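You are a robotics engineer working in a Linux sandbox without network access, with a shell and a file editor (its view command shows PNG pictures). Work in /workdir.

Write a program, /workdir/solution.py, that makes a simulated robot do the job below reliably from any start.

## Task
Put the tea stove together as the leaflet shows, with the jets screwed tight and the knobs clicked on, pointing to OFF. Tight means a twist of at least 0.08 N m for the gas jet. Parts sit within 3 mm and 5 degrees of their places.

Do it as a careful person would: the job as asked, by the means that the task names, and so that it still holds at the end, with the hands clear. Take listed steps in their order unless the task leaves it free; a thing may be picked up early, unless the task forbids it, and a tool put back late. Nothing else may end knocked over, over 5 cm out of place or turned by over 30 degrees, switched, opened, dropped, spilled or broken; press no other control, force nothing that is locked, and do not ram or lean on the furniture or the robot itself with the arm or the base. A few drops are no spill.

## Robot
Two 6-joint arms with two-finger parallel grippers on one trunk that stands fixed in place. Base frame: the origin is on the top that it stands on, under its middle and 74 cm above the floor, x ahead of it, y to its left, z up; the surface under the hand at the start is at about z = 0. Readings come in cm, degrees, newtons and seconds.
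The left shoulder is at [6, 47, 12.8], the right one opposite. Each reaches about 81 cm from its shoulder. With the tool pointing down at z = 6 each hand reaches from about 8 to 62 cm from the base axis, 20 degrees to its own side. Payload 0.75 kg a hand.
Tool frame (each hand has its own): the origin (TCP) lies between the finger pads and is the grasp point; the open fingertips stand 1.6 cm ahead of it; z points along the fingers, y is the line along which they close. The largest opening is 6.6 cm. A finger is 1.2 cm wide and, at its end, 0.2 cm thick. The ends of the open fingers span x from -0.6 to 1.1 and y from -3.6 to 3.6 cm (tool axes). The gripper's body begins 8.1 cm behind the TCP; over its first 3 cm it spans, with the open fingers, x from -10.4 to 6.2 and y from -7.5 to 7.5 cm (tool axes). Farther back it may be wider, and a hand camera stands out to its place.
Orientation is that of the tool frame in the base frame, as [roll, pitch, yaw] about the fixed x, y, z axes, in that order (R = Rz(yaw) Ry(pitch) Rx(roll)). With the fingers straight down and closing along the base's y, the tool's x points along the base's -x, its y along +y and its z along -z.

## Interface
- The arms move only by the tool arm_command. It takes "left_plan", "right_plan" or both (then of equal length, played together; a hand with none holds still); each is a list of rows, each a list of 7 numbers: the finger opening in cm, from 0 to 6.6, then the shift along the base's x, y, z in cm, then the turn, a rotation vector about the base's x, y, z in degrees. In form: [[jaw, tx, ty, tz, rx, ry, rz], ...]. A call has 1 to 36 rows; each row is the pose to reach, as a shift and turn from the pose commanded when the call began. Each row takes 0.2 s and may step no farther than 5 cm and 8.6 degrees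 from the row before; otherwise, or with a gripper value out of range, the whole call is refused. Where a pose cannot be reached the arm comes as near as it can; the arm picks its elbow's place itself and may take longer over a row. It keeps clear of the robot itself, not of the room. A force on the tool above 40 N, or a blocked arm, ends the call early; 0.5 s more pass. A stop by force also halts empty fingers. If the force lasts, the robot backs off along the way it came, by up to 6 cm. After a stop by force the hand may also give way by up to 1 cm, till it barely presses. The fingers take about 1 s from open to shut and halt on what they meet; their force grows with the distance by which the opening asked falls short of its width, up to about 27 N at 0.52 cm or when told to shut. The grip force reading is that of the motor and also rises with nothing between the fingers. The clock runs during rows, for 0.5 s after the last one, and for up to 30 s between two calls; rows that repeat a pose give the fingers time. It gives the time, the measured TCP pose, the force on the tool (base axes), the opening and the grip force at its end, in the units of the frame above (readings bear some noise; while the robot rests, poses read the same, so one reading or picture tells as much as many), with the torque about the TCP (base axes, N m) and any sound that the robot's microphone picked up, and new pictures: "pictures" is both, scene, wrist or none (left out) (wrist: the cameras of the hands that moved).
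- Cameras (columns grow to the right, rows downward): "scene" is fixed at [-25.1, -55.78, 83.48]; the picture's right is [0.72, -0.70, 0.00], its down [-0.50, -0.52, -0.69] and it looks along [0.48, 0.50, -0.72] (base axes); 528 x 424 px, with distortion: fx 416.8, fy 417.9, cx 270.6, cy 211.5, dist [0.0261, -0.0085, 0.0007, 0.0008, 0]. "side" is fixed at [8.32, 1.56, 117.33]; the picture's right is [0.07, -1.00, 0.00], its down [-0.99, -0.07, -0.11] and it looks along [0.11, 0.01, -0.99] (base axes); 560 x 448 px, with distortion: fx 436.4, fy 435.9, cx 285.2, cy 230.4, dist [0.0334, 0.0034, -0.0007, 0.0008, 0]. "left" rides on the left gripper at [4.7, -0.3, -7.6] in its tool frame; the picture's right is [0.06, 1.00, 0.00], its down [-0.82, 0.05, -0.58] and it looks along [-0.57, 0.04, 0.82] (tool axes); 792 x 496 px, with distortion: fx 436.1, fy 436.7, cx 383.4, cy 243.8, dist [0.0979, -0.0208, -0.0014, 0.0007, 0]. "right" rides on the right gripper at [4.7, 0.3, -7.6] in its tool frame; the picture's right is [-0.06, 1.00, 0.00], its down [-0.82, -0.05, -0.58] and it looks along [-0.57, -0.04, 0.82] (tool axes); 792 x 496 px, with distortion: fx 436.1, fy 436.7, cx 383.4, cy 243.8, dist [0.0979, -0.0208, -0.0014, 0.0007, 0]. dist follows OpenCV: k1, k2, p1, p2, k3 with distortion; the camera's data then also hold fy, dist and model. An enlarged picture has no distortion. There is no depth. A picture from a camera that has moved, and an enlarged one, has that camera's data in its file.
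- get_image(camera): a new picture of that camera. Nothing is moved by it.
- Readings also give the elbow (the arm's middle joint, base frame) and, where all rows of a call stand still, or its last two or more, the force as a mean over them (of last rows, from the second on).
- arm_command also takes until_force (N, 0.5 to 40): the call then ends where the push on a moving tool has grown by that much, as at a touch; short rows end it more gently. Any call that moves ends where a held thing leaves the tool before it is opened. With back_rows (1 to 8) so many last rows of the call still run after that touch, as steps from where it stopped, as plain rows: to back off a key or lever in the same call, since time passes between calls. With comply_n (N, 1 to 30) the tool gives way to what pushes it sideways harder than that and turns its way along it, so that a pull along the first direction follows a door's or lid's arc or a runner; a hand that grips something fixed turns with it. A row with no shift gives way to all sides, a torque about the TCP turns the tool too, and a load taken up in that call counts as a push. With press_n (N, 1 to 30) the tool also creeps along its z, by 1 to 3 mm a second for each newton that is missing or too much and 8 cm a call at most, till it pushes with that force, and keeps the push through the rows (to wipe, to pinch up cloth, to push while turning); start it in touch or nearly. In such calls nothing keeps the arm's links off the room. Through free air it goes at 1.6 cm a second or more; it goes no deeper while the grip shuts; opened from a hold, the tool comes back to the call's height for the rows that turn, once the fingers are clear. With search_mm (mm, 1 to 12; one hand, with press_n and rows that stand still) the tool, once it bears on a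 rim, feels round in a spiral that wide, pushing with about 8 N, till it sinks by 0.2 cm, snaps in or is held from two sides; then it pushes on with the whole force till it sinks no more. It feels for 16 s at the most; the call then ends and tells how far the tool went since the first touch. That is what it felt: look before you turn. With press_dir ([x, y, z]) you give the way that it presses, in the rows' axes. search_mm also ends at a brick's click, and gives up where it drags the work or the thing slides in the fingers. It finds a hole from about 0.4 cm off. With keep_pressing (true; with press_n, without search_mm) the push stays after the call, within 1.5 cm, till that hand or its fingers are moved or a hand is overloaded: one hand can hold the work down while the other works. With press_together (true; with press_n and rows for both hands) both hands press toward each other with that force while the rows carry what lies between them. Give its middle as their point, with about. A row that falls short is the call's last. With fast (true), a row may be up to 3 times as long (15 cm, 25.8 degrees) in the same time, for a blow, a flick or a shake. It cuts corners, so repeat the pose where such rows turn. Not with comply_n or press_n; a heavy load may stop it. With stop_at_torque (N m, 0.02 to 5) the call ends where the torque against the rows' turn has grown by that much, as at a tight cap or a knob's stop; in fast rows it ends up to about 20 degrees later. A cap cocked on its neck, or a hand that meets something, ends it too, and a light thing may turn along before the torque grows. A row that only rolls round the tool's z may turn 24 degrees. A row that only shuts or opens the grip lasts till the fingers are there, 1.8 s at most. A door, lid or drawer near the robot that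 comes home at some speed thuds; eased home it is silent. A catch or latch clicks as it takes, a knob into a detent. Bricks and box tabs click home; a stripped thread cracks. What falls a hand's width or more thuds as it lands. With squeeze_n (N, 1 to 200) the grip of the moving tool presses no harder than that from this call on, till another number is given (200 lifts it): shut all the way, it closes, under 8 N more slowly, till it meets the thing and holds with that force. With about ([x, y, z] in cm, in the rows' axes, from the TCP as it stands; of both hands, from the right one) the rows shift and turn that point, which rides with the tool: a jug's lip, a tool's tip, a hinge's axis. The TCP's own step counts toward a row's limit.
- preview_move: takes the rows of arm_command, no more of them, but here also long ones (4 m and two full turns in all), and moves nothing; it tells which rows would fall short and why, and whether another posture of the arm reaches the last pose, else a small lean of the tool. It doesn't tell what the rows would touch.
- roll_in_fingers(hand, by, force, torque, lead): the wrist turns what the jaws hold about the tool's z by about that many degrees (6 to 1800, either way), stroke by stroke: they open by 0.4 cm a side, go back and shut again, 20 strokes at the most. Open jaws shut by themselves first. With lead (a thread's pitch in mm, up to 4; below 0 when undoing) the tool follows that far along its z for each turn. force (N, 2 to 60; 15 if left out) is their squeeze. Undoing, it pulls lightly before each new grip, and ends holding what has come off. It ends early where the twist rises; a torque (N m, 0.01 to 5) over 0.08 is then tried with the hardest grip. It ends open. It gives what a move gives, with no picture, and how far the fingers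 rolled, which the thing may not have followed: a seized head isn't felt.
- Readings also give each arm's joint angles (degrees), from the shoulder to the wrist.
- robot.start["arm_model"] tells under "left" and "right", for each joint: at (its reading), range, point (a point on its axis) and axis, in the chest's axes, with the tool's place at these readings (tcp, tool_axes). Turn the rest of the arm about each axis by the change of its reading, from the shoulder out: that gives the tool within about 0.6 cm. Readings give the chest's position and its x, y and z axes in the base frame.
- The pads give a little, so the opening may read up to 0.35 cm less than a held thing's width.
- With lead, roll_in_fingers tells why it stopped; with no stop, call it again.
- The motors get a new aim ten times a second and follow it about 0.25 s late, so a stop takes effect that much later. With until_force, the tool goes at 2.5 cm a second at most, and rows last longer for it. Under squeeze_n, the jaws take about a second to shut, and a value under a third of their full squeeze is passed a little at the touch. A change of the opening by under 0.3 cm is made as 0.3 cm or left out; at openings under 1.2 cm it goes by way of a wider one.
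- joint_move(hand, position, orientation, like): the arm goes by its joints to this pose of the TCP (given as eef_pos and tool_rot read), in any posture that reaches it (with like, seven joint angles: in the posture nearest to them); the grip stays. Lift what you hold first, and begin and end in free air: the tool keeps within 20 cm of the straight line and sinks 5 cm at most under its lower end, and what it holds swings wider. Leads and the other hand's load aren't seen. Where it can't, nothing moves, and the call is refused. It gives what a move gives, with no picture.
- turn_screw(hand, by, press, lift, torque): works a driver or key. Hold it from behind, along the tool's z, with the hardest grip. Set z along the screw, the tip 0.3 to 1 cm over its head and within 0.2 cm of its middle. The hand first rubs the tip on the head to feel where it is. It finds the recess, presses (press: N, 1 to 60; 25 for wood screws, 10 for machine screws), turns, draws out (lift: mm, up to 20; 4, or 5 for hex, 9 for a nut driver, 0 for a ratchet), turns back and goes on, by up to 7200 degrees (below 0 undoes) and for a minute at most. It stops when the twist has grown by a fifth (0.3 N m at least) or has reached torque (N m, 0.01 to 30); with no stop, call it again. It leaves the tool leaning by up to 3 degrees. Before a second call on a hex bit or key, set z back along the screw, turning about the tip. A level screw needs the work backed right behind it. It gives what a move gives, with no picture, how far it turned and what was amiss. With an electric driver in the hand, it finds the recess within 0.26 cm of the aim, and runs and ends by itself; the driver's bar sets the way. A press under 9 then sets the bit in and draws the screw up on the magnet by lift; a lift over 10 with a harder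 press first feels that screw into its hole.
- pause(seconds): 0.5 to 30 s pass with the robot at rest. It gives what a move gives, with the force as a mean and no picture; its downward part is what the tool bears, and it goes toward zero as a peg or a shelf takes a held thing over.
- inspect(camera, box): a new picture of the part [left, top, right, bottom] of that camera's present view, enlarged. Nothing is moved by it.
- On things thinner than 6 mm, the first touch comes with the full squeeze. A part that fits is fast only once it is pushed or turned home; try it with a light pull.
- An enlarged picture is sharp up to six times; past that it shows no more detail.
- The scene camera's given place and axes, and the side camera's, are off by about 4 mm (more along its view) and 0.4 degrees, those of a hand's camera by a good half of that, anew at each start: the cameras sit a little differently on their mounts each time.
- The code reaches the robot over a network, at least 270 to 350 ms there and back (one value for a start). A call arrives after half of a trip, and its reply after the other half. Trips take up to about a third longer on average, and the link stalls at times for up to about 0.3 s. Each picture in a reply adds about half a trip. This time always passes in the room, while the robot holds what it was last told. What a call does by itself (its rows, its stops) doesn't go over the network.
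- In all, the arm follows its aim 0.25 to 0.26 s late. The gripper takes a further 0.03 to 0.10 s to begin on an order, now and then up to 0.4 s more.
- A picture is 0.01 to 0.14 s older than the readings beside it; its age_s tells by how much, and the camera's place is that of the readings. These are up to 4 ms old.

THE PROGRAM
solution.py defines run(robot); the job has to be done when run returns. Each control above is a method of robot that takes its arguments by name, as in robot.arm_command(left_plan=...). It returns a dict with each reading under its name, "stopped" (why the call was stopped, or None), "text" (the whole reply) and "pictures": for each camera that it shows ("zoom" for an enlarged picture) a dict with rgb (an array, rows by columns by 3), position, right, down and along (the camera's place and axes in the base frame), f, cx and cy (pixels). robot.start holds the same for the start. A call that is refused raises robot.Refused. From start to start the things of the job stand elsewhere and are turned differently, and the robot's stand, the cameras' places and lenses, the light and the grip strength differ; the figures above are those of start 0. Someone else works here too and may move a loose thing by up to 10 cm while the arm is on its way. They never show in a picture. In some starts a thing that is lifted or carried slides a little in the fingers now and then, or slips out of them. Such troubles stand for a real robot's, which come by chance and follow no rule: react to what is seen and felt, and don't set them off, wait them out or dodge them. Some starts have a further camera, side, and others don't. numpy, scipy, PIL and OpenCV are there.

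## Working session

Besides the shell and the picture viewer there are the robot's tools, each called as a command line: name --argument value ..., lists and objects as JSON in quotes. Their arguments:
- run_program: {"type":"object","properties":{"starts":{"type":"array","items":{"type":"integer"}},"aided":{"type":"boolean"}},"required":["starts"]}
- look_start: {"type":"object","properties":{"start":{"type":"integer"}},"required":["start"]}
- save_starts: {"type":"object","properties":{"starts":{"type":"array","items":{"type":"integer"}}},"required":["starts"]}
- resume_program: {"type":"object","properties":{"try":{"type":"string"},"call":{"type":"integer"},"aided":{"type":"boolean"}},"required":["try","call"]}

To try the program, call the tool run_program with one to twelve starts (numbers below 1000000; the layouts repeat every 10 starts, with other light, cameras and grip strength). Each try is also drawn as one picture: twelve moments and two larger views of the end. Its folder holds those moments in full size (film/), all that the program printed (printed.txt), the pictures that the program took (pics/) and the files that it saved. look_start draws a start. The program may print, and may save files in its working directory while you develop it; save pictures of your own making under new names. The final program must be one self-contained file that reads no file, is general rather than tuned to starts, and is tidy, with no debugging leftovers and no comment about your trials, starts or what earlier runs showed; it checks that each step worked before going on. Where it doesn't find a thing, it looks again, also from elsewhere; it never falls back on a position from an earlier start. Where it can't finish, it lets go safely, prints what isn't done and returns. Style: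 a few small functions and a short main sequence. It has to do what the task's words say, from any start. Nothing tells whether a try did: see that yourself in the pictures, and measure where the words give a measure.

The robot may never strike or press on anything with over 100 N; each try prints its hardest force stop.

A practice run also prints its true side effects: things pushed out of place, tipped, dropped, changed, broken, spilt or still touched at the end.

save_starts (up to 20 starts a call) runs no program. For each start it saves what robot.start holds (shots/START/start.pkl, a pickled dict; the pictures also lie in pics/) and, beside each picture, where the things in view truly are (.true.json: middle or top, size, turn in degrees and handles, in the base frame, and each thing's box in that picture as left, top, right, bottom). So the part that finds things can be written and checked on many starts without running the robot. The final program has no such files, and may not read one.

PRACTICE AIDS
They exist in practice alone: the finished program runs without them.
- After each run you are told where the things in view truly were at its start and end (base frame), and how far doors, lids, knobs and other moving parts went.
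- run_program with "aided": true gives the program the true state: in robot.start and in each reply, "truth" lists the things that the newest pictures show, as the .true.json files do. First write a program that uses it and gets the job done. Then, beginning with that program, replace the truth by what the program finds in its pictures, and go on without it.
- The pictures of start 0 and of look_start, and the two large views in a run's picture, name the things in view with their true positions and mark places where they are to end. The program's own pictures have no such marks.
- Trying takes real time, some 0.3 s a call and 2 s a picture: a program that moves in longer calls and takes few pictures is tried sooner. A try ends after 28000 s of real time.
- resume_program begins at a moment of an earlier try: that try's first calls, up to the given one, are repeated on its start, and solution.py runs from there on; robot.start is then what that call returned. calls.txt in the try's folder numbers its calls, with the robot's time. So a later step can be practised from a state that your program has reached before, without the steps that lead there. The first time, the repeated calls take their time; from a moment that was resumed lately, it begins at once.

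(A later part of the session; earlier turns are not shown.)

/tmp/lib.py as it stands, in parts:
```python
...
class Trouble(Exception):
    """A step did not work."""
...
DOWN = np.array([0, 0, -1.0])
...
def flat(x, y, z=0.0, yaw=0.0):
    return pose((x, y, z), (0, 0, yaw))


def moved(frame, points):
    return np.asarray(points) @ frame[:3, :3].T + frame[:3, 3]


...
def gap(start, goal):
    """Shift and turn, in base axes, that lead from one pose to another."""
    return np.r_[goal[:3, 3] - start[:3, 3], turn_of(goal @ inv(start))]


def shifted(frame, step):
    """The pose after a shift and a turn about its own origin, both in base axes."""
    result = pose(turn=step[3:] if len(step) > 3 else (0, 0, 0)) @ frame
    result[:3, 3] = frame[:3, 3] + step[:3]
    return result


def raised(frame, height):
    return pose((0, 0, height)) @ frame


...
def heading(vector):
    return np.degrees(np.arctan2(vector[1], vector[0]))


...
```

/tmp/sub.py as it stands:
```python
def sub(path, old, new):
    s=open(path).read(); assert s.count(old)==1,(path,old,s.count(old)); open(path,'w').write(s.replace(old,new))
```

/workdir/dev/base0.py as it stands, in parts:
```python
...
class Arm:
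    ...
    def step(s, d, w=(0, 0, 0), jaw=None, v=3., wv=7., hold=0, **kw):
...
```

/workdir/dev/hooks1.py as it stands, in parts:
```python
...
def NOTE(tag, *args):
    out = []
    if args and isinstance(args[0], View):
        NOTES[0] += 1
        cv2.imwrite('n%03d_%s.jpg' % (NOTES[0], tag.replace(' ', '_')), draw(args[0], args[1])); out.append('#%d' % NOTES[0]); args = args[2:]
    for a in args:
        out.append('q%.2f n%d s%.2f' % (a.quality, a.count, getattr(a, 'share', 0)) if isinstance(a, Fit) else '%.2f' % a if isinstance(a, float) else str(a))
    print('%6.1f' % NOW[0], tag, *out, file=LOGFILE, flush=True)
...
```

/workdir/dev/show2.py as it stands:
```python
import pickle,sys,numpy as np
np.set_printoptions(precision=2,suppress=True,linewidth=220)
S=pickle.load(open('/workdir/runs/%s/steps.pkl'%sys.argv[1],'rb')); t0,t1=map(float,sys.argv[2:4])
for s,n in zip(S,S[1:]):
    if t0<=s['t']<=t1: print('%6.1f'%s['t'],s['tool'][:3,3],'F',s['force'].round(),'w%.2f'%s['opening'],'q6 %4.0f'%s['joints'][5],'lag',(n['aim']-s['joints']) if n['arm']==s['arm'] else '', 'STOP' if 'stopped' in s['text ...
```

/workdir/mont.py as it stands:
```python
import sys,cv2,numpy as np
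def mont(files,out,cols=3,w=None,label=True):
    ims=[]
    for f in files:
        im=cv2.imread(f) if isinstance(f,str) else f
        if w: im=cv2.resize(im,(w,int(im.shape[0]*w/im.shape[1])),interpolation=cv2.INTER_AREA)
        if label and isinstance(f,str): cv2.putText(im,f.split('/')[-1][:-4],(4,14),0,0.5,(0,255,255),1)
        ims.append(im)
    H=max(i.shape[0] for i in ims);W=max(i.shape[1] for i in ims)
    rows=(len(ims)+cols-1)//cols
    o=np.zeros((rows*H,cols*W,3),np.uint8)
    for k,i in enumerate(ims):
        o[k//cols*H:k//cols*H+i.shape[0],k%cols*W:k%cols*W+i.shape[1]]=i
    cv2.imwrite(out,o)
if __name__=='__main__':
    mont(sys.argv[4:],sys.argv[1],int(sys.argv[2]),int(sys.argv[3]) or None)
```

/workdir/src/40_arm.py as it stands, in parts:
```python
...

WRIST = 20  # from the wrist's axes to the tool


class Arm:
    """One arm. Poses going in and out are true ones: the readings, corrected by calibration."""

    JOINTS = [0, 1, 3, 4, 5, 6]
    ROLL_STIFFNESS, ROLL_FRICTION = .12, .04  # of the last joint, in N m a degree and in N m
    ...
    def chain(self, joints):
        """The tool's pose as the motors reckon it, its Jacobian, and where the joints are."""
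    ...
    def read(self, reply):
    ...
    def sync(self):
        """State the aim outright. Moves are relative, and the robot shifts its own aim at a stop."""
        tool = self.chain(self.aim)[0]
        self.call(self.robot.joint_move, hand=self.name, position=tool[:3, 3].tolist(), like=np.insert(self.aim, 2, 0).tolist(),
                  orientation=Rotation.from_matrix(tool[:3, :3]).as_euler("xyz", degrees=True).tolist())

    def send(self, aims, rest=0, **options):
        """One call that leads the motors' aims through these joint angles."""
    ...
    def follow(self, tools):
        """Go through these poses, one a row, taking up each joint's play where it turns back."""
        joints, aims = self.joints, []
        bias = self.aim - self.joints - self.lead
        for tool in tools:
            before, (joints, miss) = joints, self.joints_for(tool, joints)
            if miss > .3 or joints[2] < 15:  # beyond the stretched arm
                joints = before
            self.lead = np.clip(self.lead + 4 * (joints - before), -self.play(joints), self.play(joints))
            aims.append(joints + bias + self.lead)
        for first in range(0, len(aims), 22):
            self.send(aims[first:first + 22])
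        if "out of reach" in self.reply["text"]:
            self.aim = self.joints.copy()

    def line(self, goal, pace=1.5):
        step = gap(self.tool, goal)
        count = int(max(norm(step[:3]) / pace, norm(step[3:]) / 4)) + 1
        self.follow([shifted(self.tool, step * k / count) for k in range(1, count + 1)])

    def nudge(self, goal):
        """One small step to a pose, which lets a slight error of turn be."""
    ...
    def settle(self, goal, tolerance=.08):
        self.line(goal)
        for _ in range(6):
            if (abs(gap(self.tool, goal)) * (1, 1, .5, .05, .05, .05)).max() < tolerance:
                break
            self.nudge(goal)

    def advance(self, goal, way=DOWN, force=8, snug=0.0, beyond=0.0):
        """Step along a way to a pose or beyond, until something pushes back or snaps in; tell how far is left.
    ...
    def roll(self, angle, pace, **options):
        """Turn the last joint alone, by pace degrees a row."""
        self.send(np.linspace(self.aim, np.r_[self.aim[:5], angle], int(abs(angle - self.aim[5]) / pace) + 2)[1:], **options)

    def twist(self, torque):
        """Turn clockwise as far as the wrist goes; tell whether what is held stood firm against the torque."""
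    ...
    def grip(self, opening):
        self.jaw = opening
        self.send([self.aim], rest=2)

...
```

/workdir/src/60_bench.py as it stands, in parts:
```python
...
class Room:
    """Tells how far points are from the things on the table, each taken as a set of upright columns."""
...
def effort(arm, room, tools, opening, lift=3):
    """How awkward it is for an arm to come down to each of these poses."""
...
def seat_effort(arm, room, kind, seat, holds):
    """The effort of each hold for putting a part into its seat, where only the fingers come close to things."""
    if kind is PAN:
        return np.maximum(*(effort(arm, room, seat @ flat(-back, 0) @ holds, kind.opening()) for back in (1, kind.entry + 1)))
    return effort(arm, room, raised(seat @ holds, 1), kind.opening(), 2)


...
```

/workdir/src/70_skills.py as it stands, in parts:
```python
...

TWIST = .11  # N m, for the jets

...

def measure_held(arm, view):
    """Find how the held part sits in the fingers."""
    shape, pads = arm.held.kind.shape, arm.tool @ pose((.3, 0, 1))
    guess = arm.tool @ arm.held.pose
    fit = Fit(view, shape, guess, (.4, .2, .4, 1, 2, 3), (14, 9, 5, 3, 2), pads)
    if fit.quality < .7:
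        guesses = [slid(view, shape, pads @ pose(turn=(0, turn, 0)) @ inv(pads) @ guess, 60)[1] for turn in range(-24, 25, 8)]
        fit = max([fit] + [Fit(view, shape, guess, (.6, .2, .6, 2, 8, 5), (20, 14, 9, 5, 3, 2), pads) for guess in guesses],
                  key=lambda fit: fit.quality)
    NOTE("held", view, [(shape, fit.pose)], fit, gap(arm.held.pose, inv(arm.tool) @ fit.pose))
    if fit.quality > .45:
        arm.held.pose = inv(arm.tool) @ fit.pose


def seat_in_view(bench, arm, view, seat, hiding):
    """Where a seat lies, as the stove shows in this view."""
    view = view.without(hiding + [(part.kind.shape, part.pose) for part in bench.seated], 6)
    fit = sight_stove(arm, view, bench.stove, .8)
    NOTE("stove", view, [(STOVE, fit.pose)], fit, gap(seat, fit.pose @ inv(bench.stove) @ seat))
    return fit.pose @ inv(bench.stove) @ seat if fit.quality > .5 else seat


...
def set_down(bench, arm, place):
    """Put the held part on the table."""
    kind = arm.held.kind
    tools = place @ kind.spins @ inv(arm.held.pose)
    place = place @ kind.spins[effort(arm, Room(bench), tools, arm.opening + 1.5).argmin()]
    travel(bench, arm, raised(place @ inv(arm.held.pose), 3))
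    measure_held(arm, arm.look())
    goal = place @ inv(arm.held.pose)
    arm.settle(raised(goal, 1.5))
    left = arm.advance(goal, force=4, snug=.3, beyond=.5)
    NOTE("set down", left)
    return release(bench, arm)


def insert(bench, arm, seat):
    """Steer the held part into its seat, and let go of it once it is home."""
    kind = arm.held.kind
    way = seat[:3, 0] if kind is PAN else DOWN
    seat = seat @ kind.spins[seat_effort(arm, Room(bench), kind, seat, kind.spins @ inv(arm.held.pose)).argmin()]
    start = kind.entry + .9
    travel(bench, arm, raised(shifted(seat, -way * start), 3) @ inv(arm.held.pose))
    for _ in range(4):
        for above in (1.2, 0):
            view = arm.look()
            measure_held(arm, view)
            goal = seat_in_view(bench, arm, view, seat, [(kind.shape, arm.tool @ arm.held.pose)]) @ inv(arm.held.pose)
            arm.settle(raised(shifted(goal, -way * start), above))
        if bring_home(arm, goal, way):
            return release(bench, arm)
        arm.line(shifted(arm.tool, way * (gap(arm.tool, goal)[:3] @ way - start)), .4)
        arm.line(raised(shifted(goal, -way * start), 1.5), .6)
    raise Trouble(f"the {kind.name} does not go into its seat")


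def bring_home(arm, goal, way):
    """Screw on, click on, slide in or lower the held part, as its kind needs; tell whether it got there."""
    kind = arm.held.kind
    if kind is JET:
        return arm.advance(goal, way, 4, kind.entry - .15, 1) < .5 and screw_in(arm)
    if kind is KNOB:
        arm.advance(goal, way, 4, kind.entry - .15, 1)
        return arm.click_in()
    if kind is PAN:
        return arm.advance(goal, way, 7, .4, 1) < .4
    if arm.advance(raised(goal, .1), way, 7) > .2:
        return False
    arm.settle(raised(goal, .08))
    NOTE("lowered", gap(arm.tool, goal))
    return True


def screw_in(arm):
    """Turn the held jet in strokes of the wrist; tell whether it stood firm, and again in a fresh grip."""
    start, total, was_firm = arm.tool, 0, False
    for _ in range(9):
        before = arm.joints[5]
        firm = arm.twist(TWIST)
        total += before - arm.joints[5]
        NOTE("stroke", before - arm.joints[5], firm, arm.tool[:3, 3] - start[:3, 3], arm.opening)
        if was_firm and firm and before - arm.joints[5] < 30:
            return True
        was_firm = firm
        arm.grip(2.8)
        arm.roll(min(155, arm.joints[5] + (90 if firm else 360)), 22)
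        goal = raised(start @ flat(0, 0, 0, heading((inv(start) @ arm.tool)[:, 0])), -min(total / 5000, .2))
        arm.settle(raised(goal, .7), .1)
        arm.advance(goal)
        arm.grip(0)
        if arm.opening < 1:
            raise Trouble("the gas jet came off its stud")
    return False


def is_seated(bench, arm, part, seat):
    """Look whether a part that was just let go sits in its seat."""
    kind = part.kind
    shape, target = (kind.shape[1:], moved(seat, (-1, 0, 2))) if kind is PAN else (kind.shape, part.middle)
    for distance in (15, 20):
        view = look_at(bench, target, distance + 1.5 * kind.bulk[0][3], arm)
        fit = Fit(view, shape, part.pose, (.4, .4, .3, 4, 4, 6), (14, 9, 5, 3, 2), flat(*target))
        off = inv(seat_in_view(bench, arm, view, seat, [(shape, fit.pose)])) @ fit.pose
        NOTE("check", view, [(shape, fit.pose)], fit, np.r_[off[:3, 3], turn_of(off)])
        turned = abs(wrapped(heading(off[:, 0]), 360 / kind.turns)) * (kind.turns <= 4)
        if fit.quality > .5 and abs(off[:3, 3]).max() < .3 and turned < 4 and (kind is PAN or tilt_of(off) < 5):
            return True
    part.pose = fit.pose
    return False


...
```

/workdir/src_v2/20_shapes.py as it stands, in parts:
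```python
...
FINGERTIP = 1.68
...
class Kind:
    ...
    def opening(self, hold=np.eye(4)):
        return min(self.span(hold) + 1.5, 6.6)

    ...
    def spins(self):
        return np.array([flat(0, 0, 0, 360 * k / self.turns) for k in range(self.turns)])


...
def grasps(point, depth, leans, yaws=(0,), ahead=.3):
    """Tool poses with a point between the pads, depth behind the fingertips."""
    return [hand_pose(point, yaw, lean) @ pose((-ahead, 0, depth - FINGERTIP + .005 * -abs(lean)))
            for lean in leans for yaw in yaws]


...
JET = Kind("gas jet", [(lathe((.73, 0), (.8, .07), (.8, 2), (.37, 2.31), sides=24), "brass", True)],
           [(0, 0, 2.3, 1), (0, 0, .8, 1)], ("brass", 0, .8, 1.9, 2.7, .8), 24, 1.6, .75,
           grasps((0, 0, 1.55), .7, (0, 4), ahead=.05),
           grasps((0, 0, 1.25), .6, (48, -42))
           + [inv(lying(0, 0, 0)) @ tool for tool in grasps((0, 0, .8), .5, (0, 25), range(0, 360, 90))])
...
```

```bash
cd /workdir; python3 mont.py /tmp/a.png 3 520 runs/030_start27/n033_held.jpg runs/030_start27/n035_held.jpg runs/030_start27/n037_held.jpg runs/030_start25/n023_held.jpg runs/030_start25/n025_*.jpg runs/030_start22/n023_held.jpg; sed -n '/^ 79[0-9]/,/^ 9[0-9][0-9]/p' runs/030_start27/notes.txt | cut -c1-160 | head -30; python3 dev/show2.py 030_start27 745 775 | cut -c1-150
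```

```text
 795.5   adv [ 0.03  0.01  0.05 -0.58  0.56  0.31] 0.61:1 0.56:4 0.20:3 0.08:1 -0.05:2
 806.7 twist -157.18 -0.23
 806.7 stroke 312.73 False [-0.12 -0.11 -0.25] 1.45
 821.2   adv [ 0.01  0.09  0.15 -0.26  0.28  0.32] 0.43:-0 0.45:0 0.43:4 0.25:3 0.15:4 -0.15:-2
 832.1 twist -157.17 -0.00
 832.1 stroke 312.10 False [-0.08 -0.1  -0.35] 1.46
 848.7   adv [-0.04 -0.01  0.01  0.34 -0.6   0.58] 0.39:3 0.17:0 -0.01:1
 859.6 twist -156.66 0.31
 859.6 stroke 312.19 False [-0.03 -0.06 -0.31] 1.45
 870.3   adv [ 0.11  0.07 -0.02 -0.25  0.07  0.49] 0.45:1 0.46:2 0.02:1
 880.3 twist -157.34 -0.46
 880.3 stroke 312.61 False [-0.19 -0.15 -0.17] 1.47
 896.2   adv [ 0.01  0.03 -0.01 -0.28  0.21  0.1 ] 0.69:0 0.48:4 0.29:1 0.25:4 0.14:5 0.01:4
 907.0 twist -156.86 0.03
 745.1 [ 41.2  -12.66   8.74] F [1. 2. 3.] w1.50 q6   -3 lag [ 0.18 -0.49  0.12  0.1  -0.49  0.01] 
 746.1 [ 41.23 -12.62   8.49] F [0. 0. 4.] w1.50 q6   -3 lag [ 0.2  -0.27 -0.12  0.07 -0.07  0.04] 
 747.1 [ 41.22 -12.62   8.16] F [ 0. -0.  7.] w1.50 q6   -3 lag [ 0.19 -0.43 -0.21  0.07 -0.28  0.03] 
 748.2 [ 41.22 -12.62   8.15] F [ 2.  2. 10.] w1.50 q6   -3 lag [ 0.19 -0.35 -0.07  0.08 -0.5   0.03] 
 749.3 [ 41.23 -12.63   8.15] F [6. 4. 9.] w1.50 q6   -3 lag [ 0.19 -0.42  0.01  0.09 -0.34  0.03] 
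 750.9 [ 41.22 -12.52   8.12] F [6. 4. 4.] w1.48 q6  -27 lag [0. 0. 0. 0. 0. 0.] STOP
 751.9 [ 41.21 -12.52   8.12] F [-4. -5. -3.] w1.48 q6  -28 lag [-0.04 -0.02  0.04  0.07 -0.08 -0.94] 
 756.2 [ 41.45 -12.62   8.39] F [-6. -5. -3.] w1.47 q6 -155 lag [ 0.63 -0.9   2.11 -0.99 -2.51  0.13] 
 757.5 [ 41.44 -12.61   8.4 ] F [-7. -6. -3.] w1.47 q6 -157 lag [ 0.59 -0.9   2.13 -0.93 -2.53 -0.23] 
 759.6 [ 41.41 -12.63   8.4 ] F [-7. -4. -1.] w2.77 q6 -157 lag [ 0.6  -0.89  2.12 -0.98 -2.63 -0.11] 
 763.4 [ 41.08 -12.57   8.38] F [-9. -8. -2.] w2.77 q6  155 lag [-0.12 -1.21  2.66  0.12 -3.87 -0.09] 
 764.6 [ 41.33 -12.7    8.21] F [12. 11. -1.] w2.77 q6  155 lag [ 0.03 -2.77  3.29 -0.21 -4.1  -0.29] 
 765.8 [ 41.32 -12.7    8.89] F [ 1.  1. -6.] w2.77 q6  155 lag [ 0.25 -2.62  2.32 -0.21 -3.54 -0.11] 
 766.9 [ 41.15 -12.51   8.76] F [8. 7. 2.] w2.77 q6  156 lag [ 0.03 -2.06  3.17 -0.06 -3.87 -0.39] 
 767.9 [ 41.17 -12.49   8.57] F [6. 5. 3.] w2.77 q6  156 lag [-0.17 -1.76  3.21  0.07 -3.78 -0.6 ] 
 769.0 [ 41.14 -12.58   8.44] F [6. 6. 2.] w2.77 q6  155 lag [-0.25 -1.77  3.17  0.05 -3.83 -0.64] 
 770.0 [ 41.2  -12.68   8.3 ] F [-3. -2.  2.] w2.77 q6  155 lag [-0.23 -1.07  3.01  0.09 -3.78 -0.62] 
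 771.1 [ 41.2  -12.71   7.98] F [-6. -5.  1.] w2.77 q6  155 lag [-0.13 -1.29  2.95  0.16 -4.01 -0.56] 
 772.8 [ 41.2  -12.7    7.97] F [-3. -3.  3.] w1.51 q6  155 lag [-0.08 -1.28  2.91  0.02 -3.93 -0.47] 
```

View /tmp/a.png

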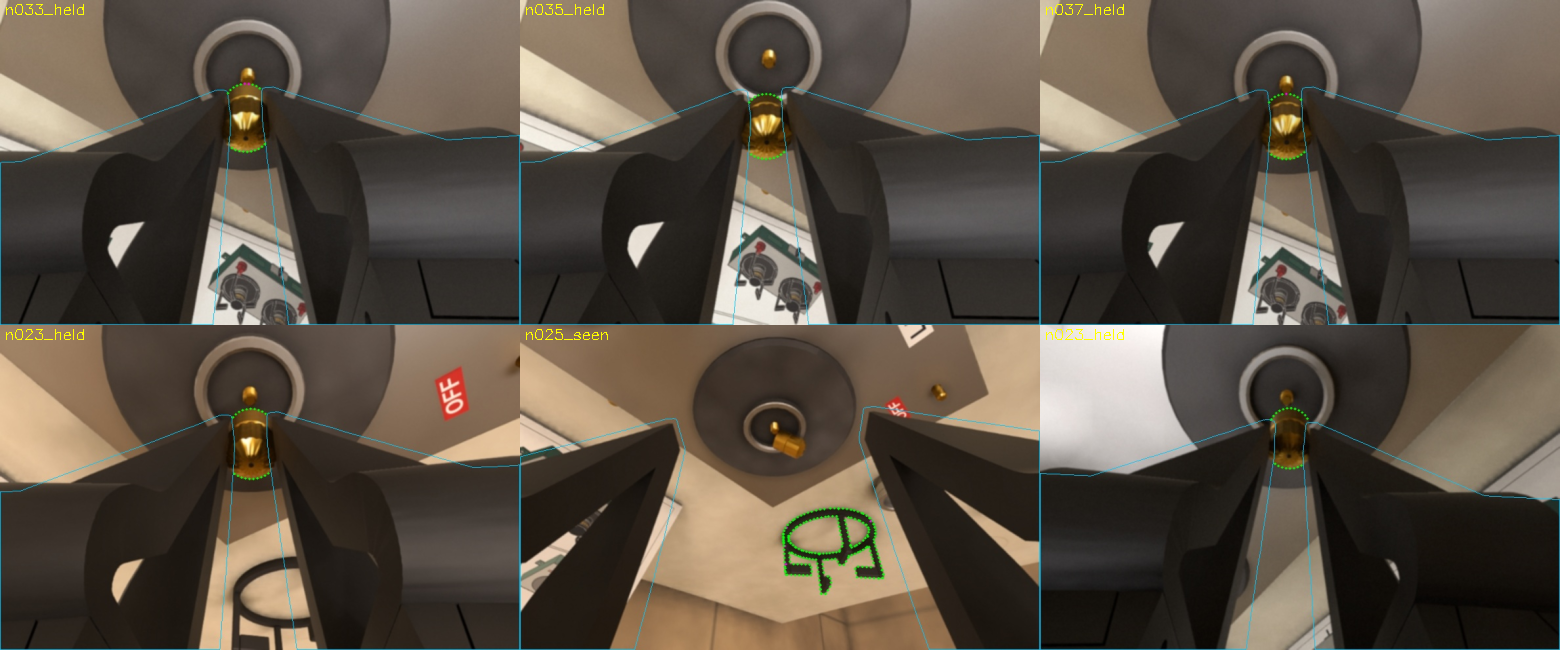

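```bash
cd /workdir; sed -n '/^ 410/,/^ 842/p' runs/030_start22/notes.txt | grep -v -E "seen|stove" | sed -e 's/  */ /g' | cut -c1-170 | head -24; sed -n '/^ 850/,/^ 972/p' runs/030_start21/notes.txt | grep -v -E "seen|stove" | sed -e 's/  */ /g' | cut -c1-170 | head -14
```

```text
 410.0 plan gas jet left [13.03 15.64 1.23] [-77.37 32.11 2.62 1.98 -0.17 -4.5 0.01] seat
 423.1 pick #20 q0.94 n35 s1.00 [ 0. -0.11 -0.26 -0.06 0.02 5.32]
 432.3 adv [ 0.07 -0.1 0.03 -0.33 0.18 0.03] 1.81:5 1.45:5 1.02:6 0.71:5 0.52:6 0.20:5 -0.03:3
 434.2 gripped 1.48 [ 0.06 -0.09 0.08 -0.46 0.23 0.13]
 445.0 held #21 q1.00 n20 s0.47 [ 0.35 -0.03 0.09 -0.09 -9.64 -0.62]
 454.6 held #23 q1.00 n20 s0.47 [-0.02 0.01 0.04 -0.06 0.18 -0.19]
 540.4 adv [ 0.17 -0.34 -3.75 5.67 3.54 -0.13] 4.08:-2 4.07:-2 4.06:-1 4.06:-2 4.06:-1 4.04:-1 4.03:0 4.03:0 4.02:0 4.02:-0 4.01:-1 4.01:-1 3.96:-0 3.95:-1 3.95:-1 3.95:-
 545.5 held #25 q0.80 n20 s0.47 [-0.01 0.01 0.02 -0.17 0.3 -0.3 ]
 555.2 held #27 q0.80 n20 s0.47 [-0.02 0. 0.04 -0.11 0.23 -0.13]
 641.2 adv [ 0.16 -0.26 -1.98 3.23 2.51 -0.34] 2.29:0 2.28:0 2.27:-1 2.26:0 2.25:0 2.25:0 2.23:0 2.22:1 2.22:1 2.21:1 2.20:-1 2.21:-0 2.20:0 2.19:1 2.19:0 2.18:0 2.17:-0 
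 644.8 held #29 q0.84 n20 s0.47 [-0. 0. 0.02 0.02 0.32 -0.23]
 654.3 held #31 q0.80 n20 s0.47 [-0.01 -0. 0.03 0.06 0.25 -0.11]
 739.6 adv [ 0.06 -0.22 -3.13 3.65 3.39 -0.72] 2.57:-0 2.59:-1 2.63:-0 2.65:-1 2.67:-1 2.66:-1 2.67:0 2.68:-1 2.71:-1 2.75:-1 2.76:-1 2.78:-0 2.79:-1 2.80:-1 2.81:-1 2.82
 744.4 held #33 q0.80 n22 s0.51 [ 0.15 -0.01 -0.02 -0.09 0.34 -0.17]
 754.0 held #35 q0.74 n22 s0.51 [-0.01 0.02 0.05 -0.07 0.06 0.52]
 839.9 adv [ 0.17 -0.32 -1.02 1.94 1.34 -0.24] 1.02:2 1.02:1 1.02:1 1.02:2 1.02:2 1.02:2 1.02:1 1.02:2 1.02:3 1.02:3 1.02:2 1.02:2 1.02:2 1.02:2 1.02:2 1.02:3 1.02:2 1.02
 842.5 RETRY the gas jet does not go into its seat
 850.2 plan gas jet left [13.15 20.31 1.1 ] [-74.99 27.67 2.5 -46.05 1.53 -2.86 -0.04] seat
 877.0 pick #40 q0.78 n36 s1.00 [-0.02 -0.23 -0.17 -0.11 0.01 1.4 ]
 886.4 adv [ 0.01 -0.02 -0.03 0.12 -0.23 0.41] 1.85:4 1.51:5 1.14:5 0.73:4 0.44:6 0.27:6 0.20:4 0.03:4
 888.0 gripped 1.48 [ 0.07 0. 0.02 0.3 -0.32 0.42]
 899.0 held #41 q1.00 n18 s0.42 [ -0.31 -0.02 -0.61 -0.21 -20.92 -0.83]
 903.6 held #43 q1.00 n18 s0.42 [ 0.01 0. -0.01 0.35 -0.44 0.19]
 909.9 adv [-0.05 0.02 -1.72 0.58 0.87 -0.16] 1.75:25 1.71:34 1.72:22
 913.6 held #45 q0.88 n17 s0.40 [ 0.11 -0. 0.24 0.1 -0.79 0.16]
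 921.4 held #47 q0.82 n17 s0.40 [-0.01 -0.01 0.04 -0.04 -0.24 -0.14]
 927.8 adv [-0.07 0.05 -1.5 1.32 1.16 -0.19] 1.50:5 1.51:3 1.50:4 1.49:14 1.50:4
 931.7 held #49 q0.83 n18 s0.43 [ 0.01 0.02 0.02 0.11 -0.14 0.26]
 940.6 held #51 q0.88 n17 s0.40 [ 0.01 -0.02 -0.04 0.12 0.06 -0.5 ]
 950.1 adv [-0.03 0.04 -1.54 0.7 0.76 -0.02] 1.54:12 1.56:10 1.56:11 1.56:12 1.55:5 1.54:7 1.54:20 1.54:10
 953.9 held #53 q0.88 n17 s0.40 [ 0.03 0.01 -0.04 -0.14 0.14 -0.88]
```

```bash
cd /workdir; cp -r src src_v3; cat /tmp/sub.py; cat > /tmp/e.py <<'EOF'
import sys; sys.path.insert(0,'/tmp')
from sub import sub
A='/workdir/src/40_arm.py'; S='/workdir/src/70_skills.py'; B='/workdir/src/60_bench.py'; K='/workdir/src/20_shapes.py'
sub(K,'grasps((0, 0, 1.55), .7, (0, 4), ahead=.05)','grasps((0, 0, 1.55), .95, (0, 2.5, 4), ahead=.1)')
sub(A,'''            aims.append(joints + bias + self.lead)
        for first in range(0, len(aims), 22):''','''            step = gap(self.chain(aims[-1])[0], self.chain(joints + bias + self.lead)[0])
            aims += list(np.linspace(aims[-1], joints + bias + self.lead, rows_for(step, 4.5, 8) + 1)[1:])
        for first in range(1, len(aims), 22):''')
sub(A,'joints, aims = self.joints, []','joints, aims = self.joints, [self.aim]')
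sub(A,'count = int(max(norm(step[:3]) / pace, norm(step[3:]) / 4)) + 1','count = rows_for(step, pace, 4)')
sub(A,'''WRIST = 20  # from the wrist's axes to the tool
''','''WRIST = 20  # from the wrist's axes to the tool


def rows_for(step, shift, turn):
    """How many rows a step needs, if a row may shift and turn so far."""
    return int(max(norm(step[:3]) / shift, norm(step[3:]) / turn)) + 1
''')
sub(A,'''        self.line(goal)
        for _ in range(6):
            if (abs(gap(self.tool, goal)) * (1, 1, .5, .05, .05, .05)).max() < tolerance:
                break
            self.nudge(goal)''','''        for move in [self.line] + [self.nudge] * 6:
            if (abs(gap(self.tool, goal)) * (1, 1, .5, .05, .05, .05)).max() < tolerance:
                break
            move(goal)''')
sub(A,'''        """Turn the last joint alone, by pace degrees a row."""
        self.send(np.linspace(self.aim, np.r_[self.aim[:5], angle], int(abs(angle - self.aim[5]) / pace) + 2)[1:], **options)
''','''        """Turn the last joint alone, by pace degrees a row; the others keep their aims, also at a stop."""
        self.sync()
        aim, lead = self.aim, self.lead
        self.send(np.linspace(aim, np.r_[aim[:5], angle], int(abs(angle - aim[5]) / pace) + 2)[1:], **options)
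        self.aim, self.lead = np.r_[aim[:5], self.aim[5]], lead
''')
sub(B,'''    return effort(arm, room, raised(seat @ holds, 1), kind.opening(), 2)
''','''    wobble = 200 * norm(holds[..., :2, 2], axis=-1) if kind is JET else 0  # a leaning wrist levers at the thread
    return effort(arm, room, raised(seat @ holds, 1), kind.opening(), 2) + wobble
''')
sub(S,'''    seat = seat @ kind.spins[seat_effort(arm, Room(bench), kind, seat, kind.spins @ inv(arm.held.pose)).argmin()]
    start = kind.entry + .9
''','''    costs = seat_effort(arm, room, kind, seat, kind.spins @ inv(arm.held.pose))
    seat, start = seat @ kind.spins[costs.argmin()], kind.entry + .9
''')
sub(S,'''    kind = arm.held.kind
    way = seat[:3, 0]''','''    kind, room = arm.held.kind, Room(bench)
    way = seat[:3, 0]''')
sub(S,'''            measure_held(arm, view)
            goal = seat_in_view(bench, arm, view, seat, [(kind.shape, arm.tool @ arm.held.pose)]) @ inv(arm.held.pose)
''','''            measure_held(arm, view)
            if seat_effort(arm, room, kind, seat, inv(arm.held.pose)[None])[0] > costs.min() + 10:
                raise Trouble(f"the {kind.name} slid in the fingers")
            goal = seat_in_view(bench, arm, view, seat, [(kind.shape, arm.tool @ arm.held.pose)]) @ inv(arm.held.pose)
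''')
sub(S,'< .5 and screw_in(arm)','< .5 and screw_in(arm, goal @ arm.held.pose)')
s=open(S).read(); i=s.index('def screw_in'); j=s.index('def is_seated')
s=s[:i]+'''def regrip(arm, centred, angle):
    """Let go of the jet on its stud, roll the wrist back to an angle, and take hold again."""
    def centre():
        arm.settle(centred @ flat(0, 0, 0, heading((inv(centred) @ arm.tool)[:, 0])), .14)

    arm.grip(3)
    NOTE("  open", gap(arm.tool, centred)[:3])
    centre()
    arm.roll(angle, 22)
    NOTE("  rolled", gap(arm.tool, centred)[:3])
    centre()
    NOTE("  centred", gap(arm.tool, centred)[:3])
    arm.grip(0)
    NOTE("  shut", gap(arm.tool, centred)[:3], arm.opening)
    if arm.opening < .3:
        raise Trouble("the gas jet came off its stud")


def screw_in(arm, seat):
    """Turn the held jet in strokes of the wrist till it stands firm in two grips; tell whether its thread took."""
    centred = shifted(arm.tool, moved(seat, (0, 0, .85)) - moved(arm.tool, (0, 0, FINGERTIP)))
    turned, proofs = 0, 0
    arm.nudge(raised(arm.tool, -.2))
    for stroke in range(12):
        before, firm = arm.joints[5], False
        with suppress(Trouble):
            firm = arm.twist(TWIST)
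        turned += before - arm.joints[5]
        proofs += firm and turned > THREAD
        NOTE("stroke", before - arm.joints[5], firm, gap(arm.tool, centred)[:3], arm.opening, arm.force)
        if proofs == 2:
            return True
        if stroke == 0 and arm.opening > 1 and arm.advance(raised(arm.tool, 1), -DOWN, 5) < .4:
            return False
        regrip(arm, centred, min(155, arm.joints[5] + (90 if firm else 360)))
    raise Trouble("the gas jet does not get tight")


'''+s[j:]
s=s.replace('TWIST = .11  # N m, for the jets','TWIST = .11    # N m, that a jet has to withstand\nTHREAD = 900   # a jet that sticks before it has turned so far is not home')
open(S,'w').write(s)
EOF
python3 /tmp/e.py && echo "LAST = 2" > dev/last.py && ./build.sh dev/hooks1.py dev/last.py && echo ok
```

```text
def sub(path, old, new):
    s=open(path).read(); assert s.count(old)==1,(path,old,s.count(old)); open(path,'w').write(s.replace(old,new))
ok
```

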